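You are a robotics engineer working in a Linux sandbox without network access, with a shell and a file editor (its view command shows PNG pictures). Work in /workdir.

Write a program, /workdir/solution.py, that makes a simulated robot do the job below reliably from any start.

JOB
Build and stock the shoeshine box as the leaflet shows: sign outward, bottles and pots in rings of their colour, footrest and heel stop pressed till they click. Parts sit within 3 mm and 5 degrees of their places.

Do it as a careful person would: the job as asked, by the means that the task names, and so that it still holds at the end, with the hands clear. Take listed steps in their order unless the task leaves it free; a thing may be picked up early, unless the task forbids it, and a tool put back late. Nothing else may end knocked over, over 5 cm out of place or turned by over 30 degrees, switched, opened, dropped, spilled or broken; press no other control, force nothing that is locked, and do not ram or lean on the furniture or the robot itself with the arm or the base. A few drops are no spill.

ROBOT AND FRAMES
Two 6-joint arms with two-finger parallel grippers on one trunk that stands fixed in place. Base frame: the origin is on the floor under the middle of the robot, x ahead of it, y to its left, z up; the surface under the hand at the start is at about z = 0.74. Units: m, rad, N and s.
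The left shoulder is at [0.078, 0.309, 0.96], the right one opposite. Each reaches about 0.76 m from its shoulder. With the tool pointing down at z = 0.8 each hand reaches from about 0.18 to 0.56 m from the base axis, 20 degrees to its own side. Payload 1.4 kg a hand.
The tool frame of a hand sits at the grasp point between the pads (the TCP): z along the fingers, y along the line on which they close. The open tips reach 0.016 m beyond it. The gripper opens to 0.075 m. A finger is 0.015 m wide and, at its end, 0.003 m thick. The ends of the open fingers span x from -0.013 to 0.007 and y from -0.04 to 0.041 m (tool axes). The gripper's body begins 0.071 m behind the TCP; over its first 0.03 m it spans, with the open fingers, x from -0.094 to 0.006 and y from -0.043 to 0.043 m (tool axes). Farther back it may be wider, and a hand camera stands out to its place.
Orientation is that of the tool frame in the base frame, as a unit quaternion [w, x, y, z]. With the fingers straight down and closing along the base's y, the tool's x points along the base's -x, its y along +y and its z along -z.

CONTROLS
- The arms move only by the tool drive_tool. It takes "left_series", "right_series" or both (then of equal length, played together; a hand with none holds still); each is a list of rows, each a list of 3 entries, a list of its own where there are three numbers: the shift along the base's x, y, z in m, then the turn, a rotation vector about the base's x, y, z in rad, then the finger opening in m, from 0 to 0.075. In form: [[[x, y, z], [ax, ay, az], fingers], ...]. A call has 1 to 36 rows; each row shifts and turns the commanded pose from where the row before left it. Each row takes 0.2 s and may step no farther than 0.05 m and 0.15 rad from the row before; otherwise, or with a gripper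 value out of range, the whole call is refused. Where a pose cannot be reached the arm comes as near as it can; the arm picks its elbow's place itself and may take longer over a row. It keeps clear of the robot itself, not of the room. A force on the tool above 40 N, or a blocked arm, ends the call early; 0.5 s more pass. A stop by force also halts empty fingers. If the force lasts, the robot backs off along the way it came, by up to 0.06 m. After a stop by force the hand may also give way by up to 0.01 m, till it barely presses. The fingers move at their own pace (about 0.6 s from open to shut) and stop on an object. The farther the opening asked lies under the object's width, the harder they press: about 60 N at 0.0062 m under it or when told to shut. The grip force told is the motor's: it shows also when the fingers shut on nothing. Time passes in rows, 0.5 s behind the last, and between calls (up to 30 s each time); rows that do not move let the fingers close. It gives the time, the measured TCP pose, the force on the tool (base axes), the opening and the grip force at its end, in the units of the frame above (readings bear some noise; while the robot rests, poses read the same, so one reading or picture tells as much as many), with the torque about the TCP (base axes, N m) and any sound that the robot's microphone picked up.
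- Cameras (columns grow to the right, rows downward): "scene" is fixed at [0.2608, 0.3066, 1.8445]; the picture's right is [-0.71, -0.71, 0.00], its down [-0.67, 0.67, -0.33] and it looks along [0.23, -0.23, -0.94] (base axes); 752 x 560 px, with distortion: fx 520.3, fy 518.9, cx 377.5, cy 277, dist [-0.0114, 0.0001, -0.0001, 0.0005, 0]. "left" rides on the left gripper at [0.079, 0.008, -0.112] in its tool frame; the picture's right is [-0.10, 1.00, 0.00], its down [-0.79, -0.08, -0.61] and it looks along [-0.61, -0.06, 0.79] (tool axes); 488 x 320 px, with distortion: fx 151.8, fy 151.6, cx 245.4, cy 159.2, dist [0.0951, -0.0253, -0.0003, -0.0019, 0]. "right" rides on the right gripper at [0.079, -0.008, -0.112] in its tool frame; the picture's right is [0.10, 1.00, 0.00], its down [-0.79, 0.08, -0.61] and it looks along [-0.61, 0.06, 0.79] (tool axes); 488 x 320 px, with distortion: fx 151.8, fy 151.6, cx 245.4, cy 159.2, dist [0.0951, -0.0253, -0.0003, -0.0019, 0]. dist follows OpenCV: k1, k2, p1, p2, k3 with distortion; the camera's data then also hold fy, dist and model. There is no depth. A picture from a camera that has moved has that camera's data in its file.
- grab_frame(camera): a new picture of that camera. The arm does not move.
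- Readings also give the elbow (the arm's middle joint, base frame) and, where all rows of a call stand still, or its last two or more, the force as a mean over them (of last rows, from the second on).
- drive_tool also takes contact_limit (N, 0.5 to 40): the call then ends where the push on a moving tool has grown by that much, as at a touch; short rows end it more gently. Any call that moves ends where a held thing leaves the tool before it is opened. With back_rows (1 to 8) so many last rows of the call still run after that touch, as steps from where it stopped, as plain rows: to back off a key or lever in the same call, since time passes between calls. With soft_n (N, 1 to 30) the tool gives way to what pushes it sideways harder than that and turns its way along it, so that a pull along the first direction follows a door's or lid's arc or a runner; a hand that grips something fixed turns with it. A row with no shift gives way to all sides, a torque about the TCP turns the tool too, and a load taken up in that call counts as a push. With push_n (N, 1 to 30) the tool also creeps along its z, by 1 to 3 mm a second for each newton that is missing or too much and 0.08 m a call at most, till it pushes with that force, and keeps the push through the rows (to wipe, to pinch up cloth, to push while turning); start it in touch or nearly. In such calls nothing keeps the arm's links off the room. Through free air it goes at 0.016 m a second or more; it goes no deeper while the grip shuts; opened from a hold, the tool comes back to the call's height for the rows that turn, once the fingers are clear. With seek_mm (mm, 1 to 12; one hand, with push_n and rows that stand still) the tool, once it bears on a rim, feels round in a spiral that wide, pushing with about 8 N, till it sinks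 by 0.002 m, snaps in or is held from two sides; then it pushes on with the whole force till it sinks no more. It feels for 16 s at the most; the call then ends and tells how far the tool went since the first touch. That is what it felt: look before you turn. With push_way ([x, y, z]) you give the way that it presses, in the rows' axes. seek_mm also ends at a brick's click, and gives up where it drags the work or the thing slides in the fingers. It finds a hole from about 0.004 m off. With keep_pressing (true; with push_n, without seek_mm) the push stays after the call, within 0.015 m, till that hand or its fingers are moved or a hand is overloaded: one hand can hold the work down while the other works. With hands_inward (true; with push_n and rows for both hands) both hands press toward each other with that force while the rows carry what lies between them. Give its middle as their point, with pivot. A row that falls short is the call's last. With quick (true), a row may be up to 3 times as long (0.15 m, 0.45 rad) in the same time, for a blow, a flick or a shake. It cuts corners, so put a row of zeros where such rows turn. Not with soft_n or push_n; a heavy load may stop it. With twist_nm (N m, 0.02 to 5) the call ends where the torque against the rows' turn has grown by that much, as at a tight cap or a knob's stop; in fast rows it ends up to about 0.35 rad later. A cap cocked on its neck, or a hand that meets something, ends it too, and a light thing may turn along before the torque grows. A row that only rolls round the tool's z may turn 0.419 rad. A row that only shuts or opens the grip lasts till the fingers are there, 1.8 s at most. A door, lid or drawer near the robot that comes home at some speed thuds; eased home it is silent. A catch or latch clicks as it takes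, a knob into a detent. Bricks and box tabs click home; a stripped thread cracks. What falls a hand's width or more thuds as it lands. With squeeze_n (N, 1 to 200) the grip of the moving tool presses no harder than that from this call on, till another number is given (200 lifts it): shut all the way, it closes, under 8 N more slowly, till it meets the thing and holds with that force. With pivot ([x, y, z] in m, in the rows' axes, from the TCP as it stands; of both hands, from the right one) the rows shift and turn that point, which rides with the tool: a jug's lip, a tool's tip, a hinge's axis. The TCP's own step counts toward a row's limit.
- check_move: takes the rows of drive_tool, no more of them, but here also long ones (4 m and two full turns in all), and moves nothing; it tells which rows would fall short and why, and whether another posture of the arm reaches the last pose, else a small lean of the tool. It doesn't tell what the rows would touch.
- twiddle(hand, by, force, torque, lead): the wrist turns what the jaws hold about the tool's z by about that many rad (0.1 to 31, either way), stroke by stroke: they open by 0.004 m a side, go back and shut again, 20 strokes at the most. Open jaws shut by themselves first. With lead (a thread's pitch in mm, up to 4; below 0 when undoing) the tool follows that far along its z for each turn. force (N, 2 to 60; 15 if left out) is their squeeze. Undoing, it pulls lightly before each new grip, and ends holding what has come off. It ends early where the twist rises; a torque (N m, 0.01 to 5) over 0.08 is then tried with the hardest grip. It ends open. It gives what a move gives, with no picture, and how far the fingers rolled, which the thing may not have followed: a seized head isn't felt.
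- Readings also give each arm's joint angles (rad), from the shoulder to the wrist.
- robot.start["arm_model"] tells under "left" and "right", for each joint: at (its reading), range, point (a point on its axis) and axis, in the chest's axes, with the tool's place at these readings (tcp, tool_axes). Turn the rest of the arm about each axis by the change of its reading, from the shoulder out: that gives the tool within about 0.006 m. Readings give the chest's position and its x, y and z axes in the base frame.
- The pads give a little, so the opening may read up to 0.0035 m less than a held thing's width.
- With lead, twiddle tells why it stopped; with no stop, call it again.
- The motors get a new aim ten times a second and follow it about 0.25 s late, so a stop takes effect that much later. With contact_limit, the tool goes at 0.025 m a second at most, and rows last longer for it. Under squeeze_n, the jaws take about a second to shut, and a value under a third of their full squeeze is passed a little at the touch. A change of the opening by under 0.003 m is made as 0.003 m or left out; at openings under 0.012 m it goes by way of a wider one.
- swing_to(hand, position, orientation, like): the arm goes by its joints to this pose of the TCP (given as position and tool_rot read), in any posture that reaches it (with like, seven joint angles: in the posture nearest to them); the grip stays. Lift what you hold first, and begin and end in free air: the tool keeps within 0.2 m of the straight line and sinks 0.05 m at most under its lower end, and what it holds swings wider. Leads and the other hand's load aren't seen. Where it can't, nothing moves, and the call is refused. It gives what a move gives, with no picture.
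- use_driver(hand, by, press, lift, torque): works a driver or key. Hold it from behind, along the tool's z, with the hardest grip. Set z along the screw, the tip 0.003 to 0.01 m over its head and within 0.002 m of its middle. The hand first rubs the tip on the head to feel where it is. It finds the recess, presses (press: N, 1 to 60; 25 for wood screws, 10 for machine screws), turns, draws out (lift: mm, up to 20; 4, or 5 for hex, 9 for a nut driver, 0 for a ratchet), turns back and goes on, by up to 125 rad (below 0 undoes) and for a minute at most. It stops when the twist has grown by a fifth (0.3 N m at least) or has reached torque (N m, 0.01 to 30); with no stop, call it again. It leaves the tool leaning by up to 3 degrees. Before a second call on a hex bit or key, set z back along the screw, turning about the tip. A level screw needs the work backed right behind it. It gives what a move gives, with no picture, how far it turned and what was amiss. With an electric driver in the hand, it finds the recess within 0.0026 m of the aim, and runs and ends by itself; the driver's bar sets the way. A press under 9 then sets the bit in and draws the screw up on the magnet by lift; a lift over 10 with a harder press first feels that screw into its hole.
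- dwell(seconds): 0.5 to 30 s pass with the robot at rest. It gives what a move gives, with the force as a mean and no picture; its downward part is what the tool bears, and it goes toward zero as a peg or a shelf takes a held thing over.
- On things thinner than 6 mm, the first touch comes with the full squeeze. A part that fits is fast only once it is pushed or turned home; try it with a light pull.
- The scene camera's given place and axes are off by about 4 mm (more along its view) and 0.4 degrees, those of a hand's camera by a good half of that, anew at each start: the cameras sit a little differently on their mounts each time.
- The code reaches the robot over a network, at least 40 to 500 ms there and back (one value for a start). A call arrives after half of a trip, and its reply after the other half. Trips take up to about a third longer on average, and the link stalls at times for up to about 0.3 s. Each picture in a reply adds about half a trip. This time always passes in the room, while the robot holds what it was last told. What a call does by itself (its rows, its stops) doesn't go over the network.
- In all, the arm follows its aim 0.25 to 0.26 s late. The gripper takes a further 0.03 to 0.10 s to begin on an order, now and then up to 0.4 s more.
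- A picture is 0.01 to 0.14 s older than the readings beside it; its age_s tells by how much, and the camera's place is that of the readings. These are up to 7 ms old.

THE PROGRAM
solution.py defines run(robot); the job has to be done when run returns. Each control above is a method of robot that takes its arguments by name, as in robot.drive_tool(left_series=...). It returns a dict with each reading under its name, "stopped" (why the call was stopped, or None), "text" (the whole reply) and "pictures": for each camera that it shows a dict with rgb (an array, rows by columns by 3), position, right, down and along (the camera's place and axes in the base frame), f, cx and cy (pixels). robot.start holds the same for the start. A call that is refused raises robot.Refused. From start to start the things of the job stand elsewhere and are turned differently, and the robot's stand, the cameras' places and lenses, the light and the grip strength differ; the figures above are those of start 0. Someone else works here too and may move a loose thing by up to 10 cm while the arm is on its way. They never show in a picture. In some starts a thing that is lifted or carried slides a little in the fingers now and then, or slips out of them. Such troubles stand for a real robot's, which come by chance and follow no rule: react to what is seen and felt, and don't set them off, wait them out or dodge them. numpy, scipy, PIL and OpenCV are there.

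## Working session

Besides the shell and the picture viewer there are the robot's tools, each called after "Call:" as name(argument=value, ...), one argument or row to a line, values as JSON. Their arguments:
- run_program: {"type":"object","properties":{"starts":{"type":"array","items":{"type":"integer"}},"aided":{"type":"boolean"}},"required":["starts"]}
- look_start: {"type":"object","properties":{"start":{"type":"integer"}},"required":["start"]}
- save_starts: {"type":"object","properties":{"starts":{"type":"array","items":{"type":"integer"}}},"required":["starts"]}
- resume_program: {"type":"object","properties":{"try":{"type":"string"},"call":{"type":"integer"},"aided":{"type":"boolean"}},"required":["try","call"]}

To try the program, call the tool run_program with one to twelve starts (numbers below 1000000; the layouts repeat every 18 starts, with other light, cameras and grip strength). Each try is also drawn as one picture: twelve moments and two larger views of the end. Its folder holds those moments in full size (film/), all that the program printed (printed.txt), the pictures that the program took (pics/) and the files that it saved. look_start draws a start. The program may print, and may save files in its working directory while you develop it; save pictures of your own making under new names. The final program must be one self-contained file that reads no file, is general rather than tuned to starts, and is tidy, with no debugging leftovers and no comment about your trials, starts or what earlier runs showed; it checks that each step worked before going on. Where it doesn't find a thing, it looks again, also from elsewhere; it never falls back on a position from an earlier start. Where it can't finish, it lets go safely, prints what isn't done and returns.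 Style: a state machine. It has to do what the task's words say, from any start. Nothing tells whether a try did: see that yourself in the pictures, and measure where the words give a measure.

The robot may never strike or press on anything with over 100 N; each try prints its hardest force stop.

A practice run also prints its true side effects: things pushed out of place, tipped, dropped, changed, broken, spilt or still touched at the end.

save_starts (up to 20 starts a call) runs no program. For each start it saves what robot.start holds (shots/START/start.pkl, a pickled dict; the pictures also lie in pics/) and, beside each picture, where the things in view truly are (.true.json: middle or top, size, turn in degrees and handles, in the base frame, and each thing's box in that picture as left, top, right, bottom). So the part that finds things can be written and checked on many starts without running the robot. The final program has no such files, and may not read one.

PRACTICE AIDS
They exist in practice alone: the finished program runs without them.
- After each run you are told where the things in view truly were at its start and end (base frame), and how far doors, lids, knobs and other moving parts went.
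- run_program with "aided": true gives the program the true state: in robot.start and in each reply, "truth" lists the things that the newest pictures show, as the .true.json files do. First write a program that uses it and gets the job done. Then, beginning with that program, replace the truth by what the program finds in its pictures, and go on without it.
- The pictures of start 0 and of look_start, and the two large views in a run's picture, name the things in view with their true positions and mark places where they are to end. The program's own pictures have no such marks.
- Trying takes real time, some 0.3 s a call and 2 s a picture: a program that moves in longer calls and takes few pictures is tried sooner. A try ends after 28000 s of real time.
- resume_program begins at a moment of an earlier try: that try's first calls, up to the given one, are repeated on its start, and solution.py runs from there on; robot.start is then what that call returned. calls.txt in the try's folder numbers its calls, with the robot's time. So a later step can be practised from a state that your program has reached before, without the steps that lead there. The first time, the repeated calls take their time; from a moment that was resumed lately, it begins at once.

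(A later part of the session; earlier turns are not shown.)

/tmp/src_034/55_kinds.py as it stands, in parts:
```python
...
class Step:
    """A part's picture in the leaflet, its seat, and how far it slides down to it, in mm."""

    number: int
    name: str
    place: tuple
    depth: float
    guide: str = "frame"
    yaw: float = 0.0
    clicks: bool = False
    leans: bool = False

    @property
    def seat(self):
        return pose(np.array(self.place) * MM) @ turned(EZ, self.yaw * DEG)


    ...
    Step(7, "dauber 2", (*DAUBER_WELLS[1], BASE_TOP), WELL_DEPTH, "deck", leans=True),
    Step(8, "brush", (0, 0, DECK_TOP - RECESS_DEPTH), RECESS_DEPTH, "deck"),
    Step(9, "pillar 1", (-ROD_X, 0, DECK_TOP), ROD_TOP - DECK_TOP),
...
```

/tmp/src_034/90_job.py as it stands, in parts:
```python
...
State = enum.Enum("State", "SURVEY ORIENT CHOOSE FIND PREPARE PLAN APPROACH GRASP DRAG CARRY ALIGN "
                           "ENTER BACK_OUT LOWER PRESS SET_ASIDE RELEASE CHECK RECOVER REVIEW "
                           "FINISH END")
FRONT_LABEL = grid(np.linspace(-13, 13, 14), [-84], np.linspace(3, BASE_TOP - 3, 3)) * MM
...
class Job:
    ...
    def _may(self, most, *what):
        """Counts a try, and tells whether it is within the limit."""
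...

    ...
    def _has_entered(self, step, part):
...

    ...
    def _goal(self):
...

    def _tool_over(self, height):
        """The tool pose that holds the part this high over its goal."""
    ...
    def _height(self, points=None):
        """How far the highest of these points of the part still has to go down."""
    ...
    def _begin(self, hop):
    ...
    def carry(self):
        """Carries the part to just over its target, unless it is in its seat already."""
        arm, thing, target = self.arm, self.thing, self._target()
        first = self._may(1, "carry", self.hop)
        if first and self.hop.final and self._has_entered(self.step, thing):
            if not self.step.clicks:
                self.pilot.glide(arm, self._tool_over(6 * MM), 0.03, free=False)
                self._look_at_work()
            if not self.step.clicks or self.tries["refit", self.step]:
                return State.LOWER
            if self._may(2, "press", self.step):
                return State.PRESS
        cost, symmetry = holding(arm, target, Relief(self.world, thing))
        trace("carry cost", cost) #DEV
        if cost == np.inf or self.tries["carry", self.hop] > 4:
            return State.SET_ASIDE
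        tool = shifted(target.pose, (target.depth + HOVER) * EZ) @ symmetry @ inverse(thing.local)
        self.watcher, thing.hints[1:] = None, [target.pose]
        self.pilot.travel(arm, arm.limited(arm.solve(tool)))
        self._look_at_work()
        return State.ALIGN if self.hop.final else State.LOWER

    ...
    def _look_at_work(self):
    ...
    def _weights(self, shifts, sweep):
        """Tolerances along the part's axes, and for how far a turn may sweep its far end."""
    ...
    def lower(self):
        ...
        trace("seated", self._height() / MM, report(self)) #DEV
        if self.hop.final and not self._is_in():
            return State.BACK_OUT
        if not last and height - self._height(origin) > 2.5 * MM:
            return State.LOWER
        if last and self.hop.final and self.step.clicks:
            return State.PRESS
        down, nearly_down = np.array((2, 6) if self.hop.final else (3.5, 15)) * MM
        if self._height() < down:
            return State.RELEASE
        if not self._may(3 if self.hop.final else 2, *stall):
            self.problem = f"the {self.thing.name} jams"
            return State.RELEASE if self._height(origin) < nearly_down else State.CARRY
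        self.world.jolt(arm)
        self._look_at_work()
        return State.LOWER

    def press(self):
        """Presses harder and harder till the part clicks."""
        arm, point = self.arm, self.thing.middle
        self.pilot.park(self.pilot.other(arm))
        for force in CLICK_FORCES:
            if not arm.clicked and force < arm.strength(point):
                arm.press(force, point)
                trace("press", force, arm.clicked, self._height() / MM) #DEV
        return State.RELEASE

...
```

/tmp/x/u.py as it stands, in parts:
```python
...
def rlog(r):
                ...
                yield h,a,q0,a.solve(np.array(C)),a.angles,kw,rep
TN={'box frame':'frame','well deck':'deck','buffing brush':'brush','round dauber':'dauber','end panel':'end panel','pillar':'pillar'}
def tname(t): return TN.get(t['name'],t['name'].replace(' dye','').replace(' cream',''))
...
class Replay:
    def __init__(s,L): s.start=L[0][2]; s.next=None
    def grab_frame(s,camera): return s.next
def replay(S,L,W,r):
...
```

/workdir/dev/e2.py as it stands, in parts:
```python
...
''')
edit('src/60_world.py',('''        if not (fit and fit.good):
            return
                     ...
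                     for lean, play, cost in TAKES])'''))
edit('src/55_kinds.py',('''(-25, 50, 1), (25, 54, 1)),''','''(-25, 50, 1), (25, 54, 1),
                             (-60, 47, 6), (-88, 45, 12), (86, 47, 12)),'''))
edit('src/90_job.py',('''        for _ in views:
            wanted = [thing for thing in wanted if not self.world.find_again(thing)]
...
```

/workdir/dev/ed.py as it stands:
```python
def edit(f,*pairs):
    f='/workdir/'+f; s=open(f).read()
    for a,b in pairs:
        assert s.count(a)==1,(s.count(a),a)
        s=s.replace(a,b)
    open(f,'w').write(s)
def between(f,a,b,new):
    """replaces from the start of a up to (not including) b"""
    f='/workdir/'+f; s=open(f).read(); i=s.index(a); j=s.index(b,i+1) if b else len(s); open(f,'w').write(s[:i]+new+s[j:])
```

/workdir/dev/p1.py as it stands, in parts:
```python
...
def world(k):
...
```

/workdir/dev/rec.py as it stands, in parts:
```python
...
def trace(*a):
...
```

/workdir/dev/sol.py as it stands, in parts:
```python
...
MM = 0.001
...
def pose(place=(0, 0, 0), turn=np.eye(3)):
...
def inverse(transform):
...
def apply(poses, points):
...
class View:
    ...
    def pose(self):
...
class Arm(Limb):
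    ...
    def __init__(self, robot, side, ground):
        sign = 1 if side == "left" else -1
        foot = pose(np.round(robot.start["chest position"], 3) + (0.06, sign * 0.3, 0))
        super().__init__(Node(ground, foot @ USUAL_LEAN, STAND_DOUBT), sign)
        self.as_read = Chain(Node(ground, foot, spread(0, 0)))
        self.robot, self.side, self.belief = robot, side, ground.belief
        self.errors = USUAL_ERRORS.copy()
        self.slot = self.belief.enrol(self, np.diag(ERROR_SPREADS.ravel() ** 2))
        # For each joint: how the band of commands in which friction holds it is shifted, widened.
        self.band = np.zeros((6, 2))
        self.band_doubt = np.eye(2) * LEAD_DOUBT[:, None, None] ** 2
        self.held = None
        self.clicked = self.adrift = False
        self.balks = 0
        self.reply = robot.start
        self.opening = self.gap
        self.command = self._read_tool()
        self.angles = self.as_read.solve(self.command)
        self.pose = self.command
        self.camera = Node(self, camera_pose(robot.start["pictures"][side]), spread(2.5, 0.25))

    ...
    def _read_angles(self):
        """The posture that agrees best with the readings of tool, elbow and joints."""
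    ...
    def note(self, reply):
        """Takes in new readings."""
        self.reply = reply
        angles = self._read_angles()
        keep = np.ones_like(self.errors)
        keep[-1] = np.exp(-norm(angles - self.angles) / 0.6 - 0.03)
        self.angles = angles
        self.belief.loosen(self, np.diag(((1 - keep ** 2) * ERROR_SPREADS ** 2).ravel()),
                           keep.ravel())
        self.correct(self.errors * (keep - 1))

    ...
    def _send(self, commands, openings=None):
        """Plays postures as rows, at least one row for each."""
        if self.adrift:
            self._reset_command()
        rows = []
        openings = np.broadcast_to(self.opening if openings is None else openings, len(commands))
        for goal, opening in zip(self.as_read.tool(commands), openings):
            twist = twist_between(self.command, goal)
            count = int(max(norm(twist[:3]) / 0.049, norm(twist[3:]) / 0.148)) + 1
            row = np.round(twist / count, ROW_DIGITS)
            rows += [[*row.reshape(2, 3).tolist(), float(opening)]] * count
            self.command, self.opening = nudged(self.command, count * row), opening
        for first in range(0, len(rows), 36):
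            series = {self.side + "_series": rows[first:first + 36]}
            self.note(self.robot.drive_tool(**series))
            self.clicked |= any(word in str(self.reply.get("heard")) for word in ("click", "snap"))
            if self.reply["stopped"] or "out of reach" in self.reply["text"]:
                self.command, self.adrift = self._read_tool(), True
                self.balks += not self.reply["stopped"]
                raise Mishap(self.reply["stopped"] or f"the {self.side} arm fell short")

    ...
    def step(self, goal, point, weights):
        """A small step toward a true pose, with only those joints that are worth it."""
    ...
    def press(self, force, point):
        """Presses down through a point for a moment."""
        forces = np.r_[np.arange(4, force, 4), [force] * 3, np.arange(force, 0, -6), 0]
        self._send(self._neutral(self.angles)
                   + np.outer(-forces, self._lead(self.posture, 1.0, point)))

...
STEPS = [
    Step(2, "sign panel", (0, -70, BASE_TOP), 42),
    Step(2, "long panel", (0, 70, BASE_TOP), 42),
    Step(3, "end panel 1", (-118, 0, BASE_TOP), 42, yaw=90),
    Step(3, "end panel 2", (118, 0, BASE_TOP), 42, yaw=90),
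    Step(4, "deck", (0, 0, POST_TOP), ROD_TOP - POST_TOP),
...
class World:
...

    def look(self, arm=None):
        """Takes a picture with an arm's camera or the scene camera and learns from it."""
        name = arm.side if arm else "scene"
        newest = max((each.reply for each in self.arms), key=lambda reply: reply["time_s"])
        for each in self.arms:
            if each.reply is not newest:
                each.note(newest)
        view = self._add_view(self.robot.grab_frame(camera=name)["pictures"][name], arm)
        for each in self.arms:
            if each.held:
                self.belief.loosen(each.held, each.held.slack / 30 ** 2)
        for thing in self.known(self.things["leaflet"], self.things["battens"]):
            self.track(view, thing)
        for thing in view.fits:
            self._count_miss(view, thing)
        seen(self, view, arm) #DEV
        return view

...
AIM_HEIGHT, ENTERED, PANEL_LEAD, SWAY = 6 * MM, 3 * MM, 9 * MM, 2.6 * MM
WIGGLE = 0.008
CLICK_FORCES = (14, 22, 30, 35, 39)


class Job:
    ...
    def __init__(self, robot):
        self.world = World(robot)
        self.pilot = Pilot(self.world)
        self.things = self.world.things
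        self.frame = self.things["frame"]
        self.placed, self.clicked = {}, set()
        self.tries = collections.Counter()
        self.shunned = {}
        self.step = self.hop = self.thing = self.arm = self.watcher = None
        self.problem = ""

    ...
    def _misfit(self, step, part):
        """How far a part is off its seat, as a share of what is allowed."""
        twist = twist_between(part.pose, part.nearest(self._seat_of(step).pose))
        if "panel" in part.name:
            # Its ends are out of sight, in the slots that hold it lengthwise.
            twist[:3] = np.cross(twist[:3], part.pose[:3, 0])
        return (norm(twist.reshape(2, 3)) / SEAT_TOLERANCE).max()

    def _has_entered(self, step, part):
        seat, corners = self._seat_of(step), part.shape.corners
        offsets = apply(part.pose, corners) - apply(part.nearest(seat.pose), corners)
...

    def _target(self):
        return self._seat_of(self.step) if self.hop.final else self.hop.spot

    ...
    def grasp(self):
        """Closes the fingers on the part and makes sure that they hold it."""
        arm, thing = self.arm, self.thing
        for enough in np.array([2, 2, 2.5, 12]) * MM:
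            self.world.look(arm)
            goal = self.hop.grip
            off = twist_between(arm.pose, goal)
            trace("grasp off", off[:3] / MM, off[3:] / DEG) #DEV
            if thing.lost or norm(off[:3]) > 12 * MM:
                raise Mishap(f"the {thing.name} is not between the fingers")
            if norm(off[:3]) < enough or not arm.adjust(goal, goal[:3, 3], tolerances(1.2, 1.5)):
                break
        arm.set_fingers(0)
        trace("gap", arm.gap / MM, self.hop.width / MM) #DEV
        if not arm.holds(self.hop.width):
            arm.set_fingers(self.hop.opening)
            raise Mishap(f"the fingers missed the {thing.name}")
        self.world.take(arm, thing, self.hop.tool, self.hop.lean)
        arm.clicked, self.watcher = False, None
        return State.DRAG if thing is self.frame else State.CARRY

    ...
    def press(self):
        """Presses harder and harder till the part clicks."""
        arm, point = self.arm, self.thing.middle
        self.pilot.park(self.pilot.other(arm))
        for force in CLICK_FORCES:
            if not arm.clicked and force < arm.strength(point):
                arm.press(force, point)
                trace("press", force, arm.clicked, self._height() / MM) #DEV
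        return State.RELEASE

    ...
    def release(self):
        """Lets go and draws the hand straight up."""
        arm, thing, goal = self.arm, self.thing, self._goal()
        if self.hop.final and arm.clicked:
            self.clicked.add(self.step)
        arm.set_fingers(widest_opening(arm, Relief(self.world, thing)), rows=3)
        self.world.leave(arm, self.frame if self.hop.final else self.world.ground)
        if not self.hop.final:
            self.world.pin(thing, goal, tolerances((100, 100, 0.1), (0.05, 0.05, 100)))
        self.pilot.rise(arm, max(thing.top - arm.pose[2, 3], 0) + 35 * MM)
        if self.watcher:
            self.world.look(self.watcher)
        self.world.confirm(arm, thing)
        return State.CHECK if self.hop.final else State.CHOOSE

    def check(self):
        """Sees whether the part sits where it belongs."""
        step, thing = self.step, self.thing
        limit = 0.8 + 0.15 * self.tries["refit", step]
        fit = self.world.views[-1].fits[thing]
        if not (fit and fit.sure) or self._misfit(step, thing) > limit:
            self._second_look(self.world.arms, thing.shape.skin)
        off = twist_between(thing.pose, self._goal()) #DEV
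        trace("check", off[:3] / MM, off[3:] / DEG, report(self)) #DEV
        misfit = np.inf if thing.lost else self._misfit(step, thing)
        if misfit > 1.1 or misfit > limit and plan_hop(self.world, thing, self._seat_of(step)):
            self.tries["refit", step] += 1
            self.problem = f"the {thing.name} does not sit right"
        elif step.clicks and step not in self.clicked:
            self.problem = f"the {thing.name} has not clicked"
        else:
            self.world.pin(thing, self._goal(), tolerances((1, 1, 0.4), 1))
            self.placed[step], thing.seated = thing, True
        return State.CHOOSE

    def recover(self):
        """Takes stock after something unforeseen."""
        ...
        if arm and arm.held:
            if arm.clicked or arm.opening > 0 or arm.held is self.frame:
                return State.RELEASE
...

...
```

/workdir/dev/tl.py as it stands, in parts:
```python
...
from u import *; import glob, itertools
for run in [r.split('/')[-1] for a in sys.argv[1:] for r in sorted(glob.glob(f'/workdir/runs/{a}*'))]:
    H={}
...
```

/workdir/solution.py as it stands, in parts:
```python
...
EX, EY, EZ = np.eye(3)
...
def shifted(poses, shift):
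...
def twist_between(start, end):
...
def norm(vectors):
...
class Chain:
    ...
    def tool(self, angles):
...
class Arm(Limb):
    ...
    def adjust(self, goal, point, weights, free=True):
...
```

```bash
cd /workdir/dev; grep -n "Arm(" *.py | grep -v "^sol.py" | cut -c1-140; python - <<'E'
from ed import *
edit('src/50_arm.py',
('''        self.clicked = self.adrift = False
        self.balks = 0
''','''        self.adrift, self.balks = False, 0
        self.sounds = set()
'''),
('''            self.clicked |= any(word in str(self.reply.get("heard")) for word in ("click", "snap"))
''',''),
('''        self.reply = reply
        angles = self._read_angles()
''','''        self.reply = reply
        if reply.get("heard"):
            self.sounds.add((reply["time_s"], str(reply["heard"])))
        angles = self._read_angles()
'''),
('''        """Presses down through a point for a moment."""
        forces = np.r_[np.arange(4, force, 4), [force] * 3, np.arange(force, 0, -6), 0]
''','''        """Presses down through a point for a moment, and eases off without ever pulling."""
        forces = np.r_[np.arange(4, force, 4), [force] * 3, np.arange(force, 3, -6), 3]
'''))
edit('src/60_world.py',
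('''    def look(self, arm=None):
''','''    def catches(self):
        """How many catches have been heard to take, less those that were heard to let go."""
        count = 0
        for _, sound in sorted(set.union(*(arm.sounds for arm in self.arms))):
            count = max(0, count + sound.count("snap") + sound.count("click") - sound.count("pop"))
        return count

    def look(self, arm=None):
'''))
edit('src/90_job.py',
('self.placed, self.clicked = {}, set()','self.placed = {}'),
('arm.clicked, self.watcher = False, None','self.watcher = None'),
('if not arm.clicked and force <','if not self._has_clicked() and force <'),
('force, arm.clicked, self','force, self._has_clicked(), self'),
('''        if self.hop.final and arm.clicked:
            self.clicked.add(self.step)
''',''),
('elif step.clicks and step not in self.clicked:','elif step.clicks and not self._has_clicked():'),
('if arm.clicked or arm.opening > 0','if self._has_clicked() or arm.opening > 0'),
('''    def _target(self):
''','''    def _has_clicked(self):
        return self.world.catches() > sum(step.clicks for step in self.placed)

    def _target(self):
'''),
('''            twist[:3] = np.cross(twist[:3], part.pose[:3, 0])
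''','''            twist[:3] = np.cross(twist[:3], part.pose[:3, 0])
        if step.clicks:
            # It cannot click unless it lies level.
            twist[3:5] = 0
'''),
('''WIGGLE = 0.008
''','''WIGGLE = 0.008
HIGHER_GRIP = 5 * MM
'''))
E
cd ..; grep -n -A14 "def plan(self)" src/90_job.py; grep -n -B1 -A8 "def _begin" src/90_job.py
```

```text
cal0.py:4:    L=rlog(run); g=S.Ground(S.Belief()); A={h:S.Arm(Stub(L[0][2]),h,g) for h in('left','right')}; rep=L[0][2]; st=''; held={}
cams.py:5:    L=load(run); r=Stub(L[0][2]); b=S.Belief(); A={h:S.Arm(r,h,b) for h in('left','right')}; out=[]; lastq={h:np.zeros(6) for h in
co.py:6:        a=S.Arm(Stub(L[0][2]),side,g); n=0; seg=[('start',[])]
drift.py:4:    L=rlog(run); arm=S.Arm(Stub(L[0][2]),h,S.Ground(S.Belief())); ch=arm.as_read
drift2.py:11:    L=rlog(run); arm=S.Arm(Stub(L[0][2]),h,S.Ground(S.Belief())); ch=arm.as_read
e5.py:13:    b=Belief(); L,R=Arm(robot,'left',b),Arm(robot,'right',b)
e6.py:3:    b=Belief(); L=Arm(robot,'left',b); rng=np.random.default_rng(0)
e7.py:11:    b=Belief(); L,R=Arm(robot,'left',b),Arm(robot,'right',b)
jm.py:4:r=Stub(L[0][2]); g=S.Ground(S.Belief()); A={h:S.Arm(r,h,g) for h in('left','right')}
lag.py:5:    L=rlog(run); r=Stub(L[0][2]); g=S.Ground(S.Belief()); A={h:S.Arm(r,h,g) for h in('left','right')}
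oor.py:5:    L=rlog(run); r=Stub(L[0][2]); g=S.Ground(S.Belief()); A={h:S.Arm(r,h,g) for h in('left','right')}; k=0
t1.py:9:        a=Arm(r,h,b); k=c0.Kin(r.start,h); q=k.at
t2.py:3:L=rlog('006_start0'); r=Stub(L[0][2]); b=Belief(); g=Ground(b); A={h:Arm(r,h,b) for h in('left','right')}
t5.py:5:    arm = Arm(robot, "left", Ground(Belief()))
u.py:19:    r=Stub(L[0][2]); b=S.Belief(); A={h:S.Arm(r,h,b) for h in('left','right')}
193:    def plan(self):
194-        """Picks part, arm and grasp, and if need be a place to set the part down on the way."""
195-        for self.step in self._due_steps():
196-            hops = [plan_hop(self.world, part, self._seat_of(self.step), self.shunned.get(part, 0))
197-                    for part in self._parts_for(self.step)]
198-            if any(hops):
199-                return self._begin(min(filter(None, hops), key=lambda hop: hop.cost))
200-        self.problem = f"the {self.step.name} is out of reach"
201-        for part in self._parts_for(self.step):
202-            self.world.write_off(part)
203-        return State.CHOOSE if self._may(2, "reach", self.step) else State.FINISH
204-
205-    def approach(self):
206-        """Brings the open hand over the part, looks again, and lowers it round the part."""
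207-        arm, thing, planned = self.arm, self.thing, self.thing.pose
109-
110:    def _begin(self, hop):
111-        self.hop, self.thing, self.arm = hop, hop.thing, hop.arm
112-        shunned = self.shunned.setdefault(hop.thing, np.zeros((2, len(hop.thing.kind.grasps))))
113-        shunned[hop.choice] += 1
114-        trace("hop", hop.arm.side, hop.final, hop.cost, hop.thing.name, hop.tool[:3, 3] / MM, np.arctan2(-hop.tool[2, 0], -hop.tool[2, 2]) / DEG) #DEV
115-        return State.APPROACH
116-
117-    def survey(self):
118-        """Looks over the table with both hands and finds everything on it."""
```

```bash
cd /workdir/dev; python - <<'E'
from ed import *
edit('src/90_job.py',
('''            if any(hops):
                return self._begin(min(filter(None, hops), key=lambda hop: hop.cost))
''','''            if any(hops):
                hop = min(filter(None, hops), key=lambda hop: hop.cost)
                if self.step.clicks and self._has_entered(self.step, hop.thing):
                    # Leaning fingers may bear on the seat and take the press off the part.
                    hop.tool = shifted(hop.tool, HIGHER_GRIP * norm(hop.tool[:2, 2]) * EZ)
                return self._begin(hop)
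'''),
('''            if self._may(2, "press", self.step):''','''            if self._has_clicked() or self._may(3, "press", self.step):'''))
E
cd ..; ./build.sh; python -c "import solution"; awk 'length>100' solution.py | wc -l
cat > dev/truth_check.py <<'E'
# offsets of the parts from their seats, from a run_program reply pasted into a file
import re,sys,numpy as np, sol as S
E
for s in 100 101 102 104 105 106 107 108 109 110 111; do echo -n "$s: "; ls runs/035_start$s/pics/*.png | sed 's/.*\///' | sort -n | tail -2 | tr '\n' ' '; echo; done
```

```text
0
100: 684_left.png 688_right.png 
101: 827_left.png 830_right.png 
102: 750_left.png 755_right.png 
104: 749_left.png 754_right.png 
105: 898_left.png 903_right.png 
106: 911_left.png 915_right.png 
107: 759_left.png 762_right.png 
108: 779_left.png 783_right.png 
109: 781_left.png 784_right.png 
110: 772_left.png 775_right.png 
111: 711_left.png 714_right.png 
```

```bash
cd /workdir; rm dev/truth_check.py; cat > dev/endv.py <<'E'
# the last two pictures of each try, cropped round the box
import cv2,numpy as np,glob,sys,re
ims=[]
for r in sorted(glob.glob(f'/workdir/runs/{sys.argv[1]}_*')):
    fs=sorted(glob.glob(r+'/pics/*.png'),key=lambda f:int(f.split('/')[-1].split('_')[0]))[-2:]
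    for f in fs:
        im=cv2.imread(f)[::-1,::-1].copy(); g=im.astype(float)+10
        red=cv2.GaussianBlur(((g[...,2]/g[...,1]>2.0)&(g[...,0]/g[...,1]>.8)).astype(np.float32),(0,0),6)
        y,x=np.unravel_index(red.argmax(),red.shape) if red.max()>.1 else (200,244)
        x,y=int(np.clip(x,125,488-125)),int(np.clip(y,100,220))
        c=im[y-100:y+100,x-125:x+125].copy(); cv2.putText(c,r.split('start')[-1],(3,14),0,0.5,(0,255,255),1); ims.append(c)
ims+=[ims[0]*0]*(-len(ims)%6)
cv2.imwrite('/workdir/v/a.png',np.vstack([np.hstack(ims[i:i+6]) for i in range(0,len(ims),6)]))
E
python dev/endv.py 035
```

```text
(no output)
```

View /workdir/v/a.png

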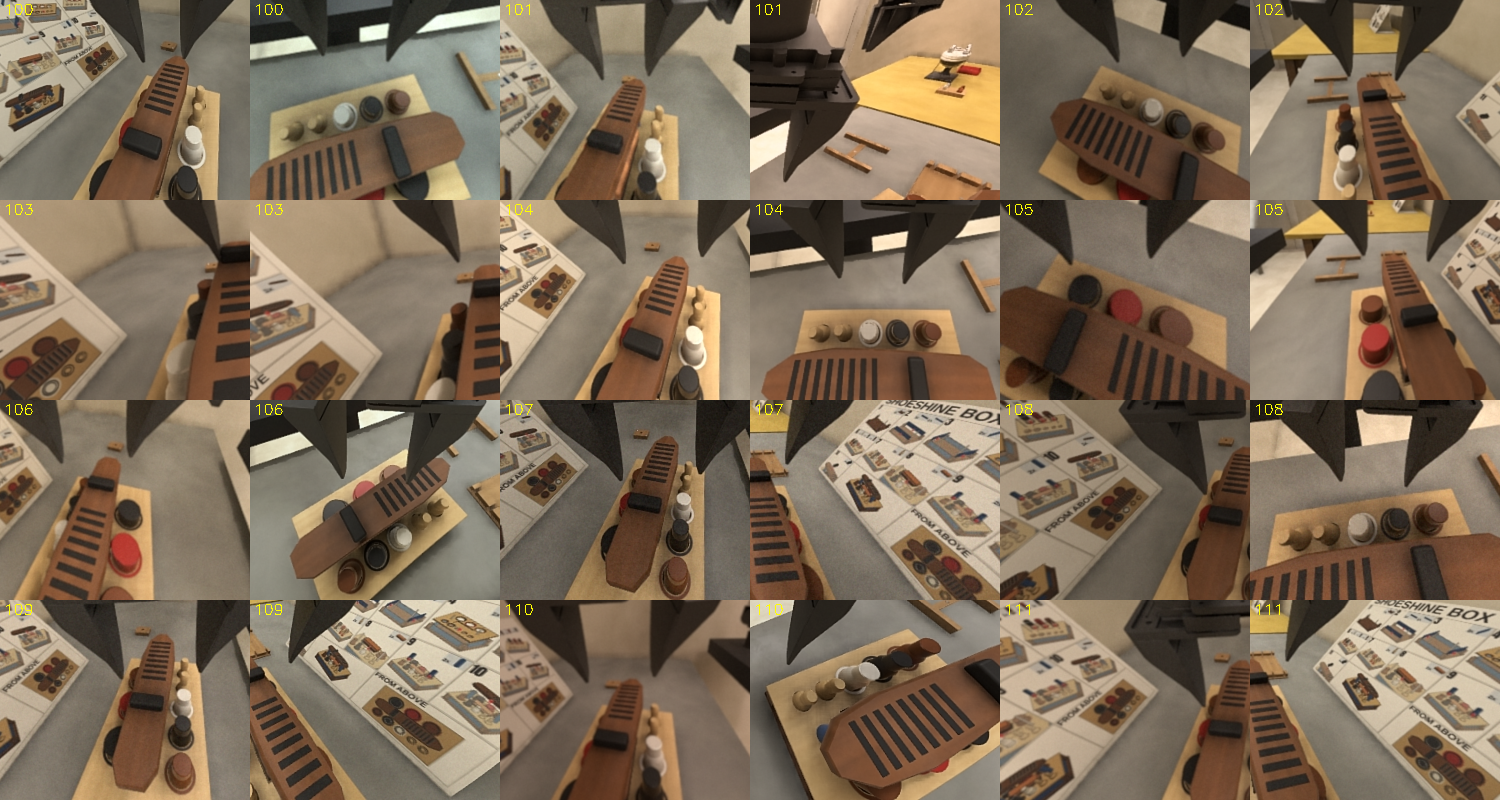

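```bash
cd /workdir/dev; export OMP_NUM_THREADS=1 OPENBLAS_NUM_THREADS=1; cat > br.py <<'E'
# belief and truth of a part's offset from its seat, in frame axes: br.py name RUNS
from u import *; import sol as S, glob
name=sys.argv[1]; st=[s for s in S.STEPS if s.name==name][0]
for run in [r.split('/')[-1] for a in sys.argv[2:] for r in sorted(glob.glob(f'/workdir/runs/{a}*'))]:
    L=rlog(run); B=[]; tr=None; state=''
    for n,kw,e in L:
        if n=='trace': state=str(e['a'][1])
        if n=='grab_frame': tr=e.get('truth',[])
        if n=='belief' and all(k in e['things'] for k in(name,'frame','deck')):
            T=e['things']; F=T['frame']; d=(S.inverse(F@st.seat)@T[name])[:3,3]*1e3; dd=(S.inverse(T['deck'])@T[name])[:2,3]*1e3-st.place[:2]
            if np.linalg.norm(d)>25: continue
            f=[t for t in tr if t['name']=='box frame']; b=[t for t in tr if name.startswith(tname(t))]
            t=(np.subtract(b[0]['centre'],f[0]['centre'])@F[:3,:3])[:2]*1e3-st.place[:2] if f and b else np.full(2,np.nan)
            B.append((state,d,dd,t))
    if not B: continue
    i=next((i for i,b in enumerate(B) if 'RELEASE' in b[0]),None)
    if i is None: continue
    j=max(k for k in range(i,min(i+4,len(B))) if 'RELEASE' in B[k][0] or 'CHECK' in B[k][0])
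    al=max((k for k in range(i) if 'ALIGN' in B[k][0] or 'CARRY' in B[k][0]),default=0)
    f=lambda v:'(%4.1f %4.1f)'%tuple(v[:2])
    print('%-11s'%run,'aim',f(B[al][1]),f(B[al][3]),'held',f(B[i-1][1]),f(B[i-1][3]),'rel',f(B[j][1]),f(B[j][3]),'end',f(B[-1][1]),'vs deck',f(B[-1][2]),'true',f(np.nanmean([b[3] for b in B[j:]],0)))
E
python br.py brush 033 034
```

```text
033_start37 aim (-1.0  1.0) (-0.0  0.0) held ( 1.3 -1.2) ( 2.0 -1.0) rel ( 1.4 -1.2) ( 2.0 -2.0) end (-0.1 -1.2) vs deck ( 0.1 -0.9) true ( 1.0 -1.1)
033_start38 aim ( 1.7 -1.5) ( 1.1 -2.0) held (-0.3  0.2) (-0.0  0.0) rel (-0.2 -0.4) (-0.0  0.0) end ( 1.0 -1.6) vs deck ( 0.9 -1.6) true ( 1.1 -1.9)
033_start39 aim ( 0.2  1.3) ( 0.0  1.0) held (-0.5  0.9) (-0.0 -0.0) rel (-0.4  1.0) (-0.0 -0.0) end (-0.4  0.7) vs deck (-1.1  0.8) true ( 0.0  0.5)
033_start42 aim (-0.8  1.7) (-1.0  1.0) held (-0.1  1.0) (-0.0  0.0) rel ( 1.0  1.4) ( 1.0  1.0) end ( 0.9  1.3) vs deck ( 0.6  1.5) true ( 1.0  1.0)
033_start5  aim ( 0.5  1.9) ( 0.1  1.0) held (-0.2 -1.0) (-0.1 -1.0) rel ( 0.2 -1.0) (-0.1 -1.0) end (-0.3 -0.6) vs deck (-0.3 -0.3) true (-0.1 -1.0)
033_start61 aim ( 0.5  3.1) ( 1.1  2.0) held ( 0.0 -1.3) ( 1.0 -1.0) rel (-0.0 -1.5) ( 0.9 -2.0) end ( 0.8 -0.8) vs deck ( 0.7 -0.5) true ( 1.8 -1.9)
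033_start62 aim (-1.1  0.3) (-1.0  0.2) held ( 0.7  1.8) ( 1.1  0.9) rel ( 0.9  1.9) ( 1.3  1.8) end ( 1.2  1.6) vs deck ( 1.3  1.1) true ( 1.2  1.1)
033_start63 aim ( 1.4 -0.8) ( 1.0  0.1) held (-0.5  1.1) (-1.3  1.8) rel (-0.5  0.9) (-1.3  1.8) end (-1.1  0.7) vs deck (-1.1  0.2) true (-1.2  1.4)
033_start64 aim (-1.6  1.6) (-0.8  2.1) held ( 0.5 -0.6) ( 1.0 -0.1) rel ( 0.5 -0.9) ( 2.0 -0.2) end ( 0.7 -0.9) vs deck ( 1.7 -0.5) true ( 2.0 -0.2)
033_start65 aim (-1.1  1.2) (-0.2  1.0) held (-1.2  0.8) (-0.2  1.0) rel (-1.8  0.8) (-0.2  1.0) end (-0.7  1.1) vs deck (-0.1  1.1) true ( 0.6  0.9)
033_start68 aim (-1.2  0.2) (-1.2  0.8) held ( 0.8 -1.0) ( 1.2 -0.8) rel ( 1.1 -1.6) ( 1.2 -0.8) end ( 1.0 -0.9) vs deck ( 1.1 -0.5) true ( 1.2 -0.8)
034_start67 aim ( 1.5 -1.2) (-0.0 -0.0) held (-1.5 -0.0) (-3.0  1.0) rel (-1.3 -0.3) (-3.0  1.0) end (-1.6 -0.3) vs deck (-1.7 -0.5) true (-3.0  0.6)
034_start69 aim ( 0.6 -1.0) ( 0.0  0.0) held ( 0.5  0.7) (-0.9  1.1) rel ( 0.5  0.5) (-0.9  1.1) end (-0.2  0.5) vs deck (-0.6  0.3) true (-0.9  1.2)
034_start70 aim ( 1.8 -1.0) ( 1.8 -1.3) held (-0.3  2.0) (-0.7  2.1) rel (-0.2  1.8) (-0.7  2.1) end (-0.3  1.5) vs deck (-0.4  0.7) true (-0.7  2.1)
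034_start71 aim (-1.4  0.6) (-0.9 -1.1) held ( 0.9 -1.2) ( 1.2 -1.9) rel ( 0.9 -1.1) ( 1.2 -2.9) end ( 1.2 -1.0) vs deck ( 1.3 -1.2) true ( 2.1 -2.4)
034_start72 aim (-1.1  1.6) (-0.0  1.0) held ( 1.2 -1.3) ( 2.0 -0.9) rel ( 1.3 -1.2) ( 2.0 -0.9) end ( 1.5 -1.1) vs deck ( 1.2 -1.0) true ( 2.0 -1.0)
034_start73 aim (-2.2  2.0) (-1.0  1.0) held (-0.2 -0.6) ( 2.0 -2.0) rel (-0.2 -0.5) ( 2.0 -2.0) end ( 0.1 -0.6) vs deck ( 0.6 -0.4) true ( 2.0 -1.8)
034_start74 aim (-0.3  1.6) (-1.0 -0.1) held ( 1.6 -0.3) ( 1.0 -1.0) rel ( 1.9 -0.3) ( 1.0 -1.0) end ( 1.6 -0.5) vs deck ( 0.8 -0.9) true ( 1.0 -1.0)
034_start75 aim (-1.1  1.8) (-1.0  1.0) held ( 1.0 -0.8) ( 1.0 -1.0) rel ( 1.1 -0.7) ( 2.0 -1.1) end ( 1.1 -0.6) vs deck ( 1.1 -0.2) true ( 1.7 -1.7)
034_start76 aim (-2.0  1.2) (-1.1  0.9) held (-0.7  0.2) (-0.0  0.0) rel (-0.7  0.7) (-0.1  1.0) end (-0.1  0.3) vs deck ( 0.3  0.8) true (-0.1  0.7)
034_start77 aim ( 0.7  2.2) ( 0.1  1.0) held ( 0.2 -1.0) (-1.2 -1.9) rel ( 0.2 -0.7) (-1.2 -1.9) end (-0.0 -0.6) vs deck (-0.6 -0.3) true (-1.2 -1.5)
034_start78 aim ( 0.4 -0.3) (-0.0  0.0) held ( 1.4 -1.0) ( 1.0 -1.0) rel ( 1.5 -0.7) ( 1.0 -1.0) end ( 1.6 -0.8) vs deck ( 0.7 -0.3) true ( 1.0 -1.0)
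034_start84 aim (-1.9  0.7) ( 0.0 -0.0) held (-0.8 -0.6) ( 1.0 -1.0) rel (-0.5 -1.0) ( 1.0 -1.0) end (-0.4 -0.9) vs deck ( 0.0 -0.5) true ( 1.0 -1.0)
```

```bash
cd /workdir/dev; export OMP_NUM_THREADS=1 OPENBLAS_NUM_THREADS=1; cat > st.py <<'E'
# statistics of true and believed end offsets of the loose parts: st.py RUNS
from u import *; import sol as S, glob, collections
R=collections.defaultdict(list)
for run in [r.split('/')[-1] for a in sys.argv[1:] for r in sorted(glob.glob(f'/workdir/runs/{a}*'))]:
    try: L=rlog(run)
    except Exception: continue
    res={}
    for n,kw,e in L:
        if n=='grab_frame': tr=e.get('truth',[])
        if n=='belief' and 'frame' in e['things'] and 'deck' in e['things']:
            T=e['things']; F=T['frame']; g=lambda nm:[np.array(t['centre']) for t in tr if nm.startswith(tname(t))]
            f,d=g('frame'),g('deck')
            if not(f and d) or np.linalg.norm(f[0]-d[0])>.02: continue
            for st in S.STEPS[4:16]:
                for c in g(st.name):
                    a=((c-f[0])@F[:3,:3])[:2]*1e3-st.place[:2]; b=((c-d[0])@F[:3,:3])[:2]*1e3-st.place[:2]
                    if np.linalg.norm(a)<6:
                        bel=min((S.apply(S.inverse(F)@P,np.array([0,0,.04*(st.name not in('brush','deck'))]))[0,:2]*1e3-st.place[:2] for k,P in T.items() if k[:4]==st.name[:4]),key=np.linalg.norm)
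                        res[st.name]=np.r_[a,b,bel]
    for k,v in res.items(): R[k].append(v)
for k,v in R.items():
    v=np.array(v); a,b,c=v[:,:2],v[:,2:4],v[:,4:]; n=lambda x:np.linalg.norm(x,axis=1)
    print('%-13s'%k,len(v),'mean',a.mean(0).round(1),'sd',a.std(0).round(1),'top',np.sort(n(a))[::-1][:5].round(1),'vs deck',np.sort(n(b))[::-1][:4].round(1),'max',abs(b).max(0).round(1),'belief rms %.1f err'%np.sqrt((n(c)**2).mean()),(c-a).mean(0).round(1),(c-a).std(0).round(1))
E
python st.py 031 032 033 034
```

```text
deck          34 mean [ 0.1 -0.2] sd [0.6 0.7] top [1.4 1.4 1.4 1.4 1.4] vs deck [0. 0. 0. 0.] max [0. 0.] belief rms 0.7 err [0.  0.1] [0.7 0.6]
red pot       34 mean [-0.1 -0.4] sd [0.8 1. ] top [2.2 2.1 2.  2.  2. ] vs deck [2.1 1.7 1.6 1.6] max [1.5 1.7] belief rms 1.1 err [0.1 0. ] [0.8 0.5]
black pot     34 mean [ 0.1 -0.5] sd [0.9 1.1] top [2.5 2.4 2.3 2.2 2.1] vs deck [2.4 2.1 1.8 1.7] max [1.6 2.1] belief rms 1.2 err [-0.   0.2] [0.8 0.7]
brown pot     34 mean [-0.1 -0.4] sd [1.  0.9] top [2.3 2.3 2.  2.  1.8] vs deck [2.2 1.9 1.7 1.7] max [1.7 2.1] belief rms 1.1 err [0.1 0.1] [0.8 0.5]
brown bottle  34 mean [-0.1 -0.4] sd [0.7 1.1] top [2.3 2.2 2.2 2.1 2.1] vs deck [1.7 1.6 1.6 1.6] max [1.4 1.7] belief rms 1.1 err [0.  0.2] [0.8 0.7]
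black bottle  34 mean [-0.1 -0.1] sd [0.8 0.9] top [2.6 2.2 2.  1.9 1.7] vs deck [1.9 1.8 1.7 1.7] max [1.7 1.5] belief rms 1.1 err [-0.1  0.2] [0.7 0.6]
white bottle  34 mean [ 0.1 -0.2] sd [0.9 1. ] top [2.6 2.2 2.1 1.9 1.9] vs deck [1.8 1.7 1.5 1.5] max [1.6 1.5] belief rms 1.3 err [ 0.1 -0.1] [0.8 0.4]
dauber 1      34 mean [ 0.3 -0.5] sd [1.  1.3] top [3.1 2.9 2.6 2.3 2.3] vs deck [2.1 2.  1.9 1.9] max [2.1 1.9] belief rms 1.3 err [-0.1  0.1] [0.8 0.5]
dauber 2      34 mean [ 0.3 -0.6] sd [1.  1.4] top [3.5 2.8 2.6 2.6 2.5] vs deck [2.6 2.2 2.1 2.1] max [1.7 2.5] belief rms 1.4 err [0.1 0.1] [0.6 0.8]
brush         34 mean [ 0.6 -0.4] sd [1.3 1.1] top [3.2 3.  2.8 2.8 2.2] vs deck [3.  2.2 2.2 2.2] max [3. 2.] belief rms 1.4 err [-0.2  0.1] [0.9 0.6]
pillar 1      29 mean [-0.1 -0.1] sd [0.6 0.6] top [1.3 1.3 1.2 1.2 1.2] vs deck [1.8 1.6 1.2 1.2] max [1.5 1.8] belief rms 0.6 err [0.1 0.1] [0.6 0.6]
pillar 2      30 mean [-0.1 -0.1] sd [0.7 0.5] top [1.5 1.4 1.4 1.2 1.1] vs deck [1.7 1.6 1.4 1.3] max [1.5 1.3] belief rms 0.7 err [0.2 0.1] [0.7 0.6]
```

```bash
cd /workdir/dev; python - <<'E'
from ed import *
edit('src/55_kinds.py',
('''    leans: bool = False
''','''    leans: bool = False
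    has_play: bool = False
'''),
('RECESS_DEPTH, "deck"),','RECESS_DEPTH, "deck", has_play=True),'))
edit('src/90_job.py',
('''"ENTER BACK_OUT LOWER PRESS SET_ASIDE RELEASE CHECK RECOVER REVIEW "
                           "FINISH END")''','''"ENTER BACK_OUT LOWER CENTRE PRESS SET_ASIDE RELEASE CHECK RECOVER "
                           "REVIEW FINISH END")'''),
('HIGHER_GRIP = 5 * MM\n','CENTRED, HIGHER_GRIP = 0.8 * MM, 5 * MM\n'),
('''        if self._height() < down:
            return State.RELEASE
''','''        if self._height() < down:
            return State.CENTRE if self.hop.final and self.step.has_play else State.RELEASE
'''),
('''    def press(self):
''','''    def centre(self):
        """Moves the part toward the middle of a roomy seat, just clear of its floor."""
        off = twist_between(self.thing.pose, self._goal())
        trace("note centre", off[:3] / MM, self._height() / MM) #DEV
        if norm(off[:2]) < CENTRED or not self._may(7, "centre", self.hop):
            return State.RELEASE if self._height() < 3 * MM else State.LOWER
        self.arm.adjust(self._tool_over(MM), self.thing.middle, self._weights((0.3, 0.3, 0.8), 3),
                        free=False)
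        self._look_at_work()
        return State.CENTRE

    def press(self):
'''))
E
cd ..; ./build.sh; python -c "import solution"; awk 'length>100' solution.py | wc -l; cp solution.py /tmp/final_043.py; ./build.sh dev/rec.py dev/lim.py
```

```text
0
```

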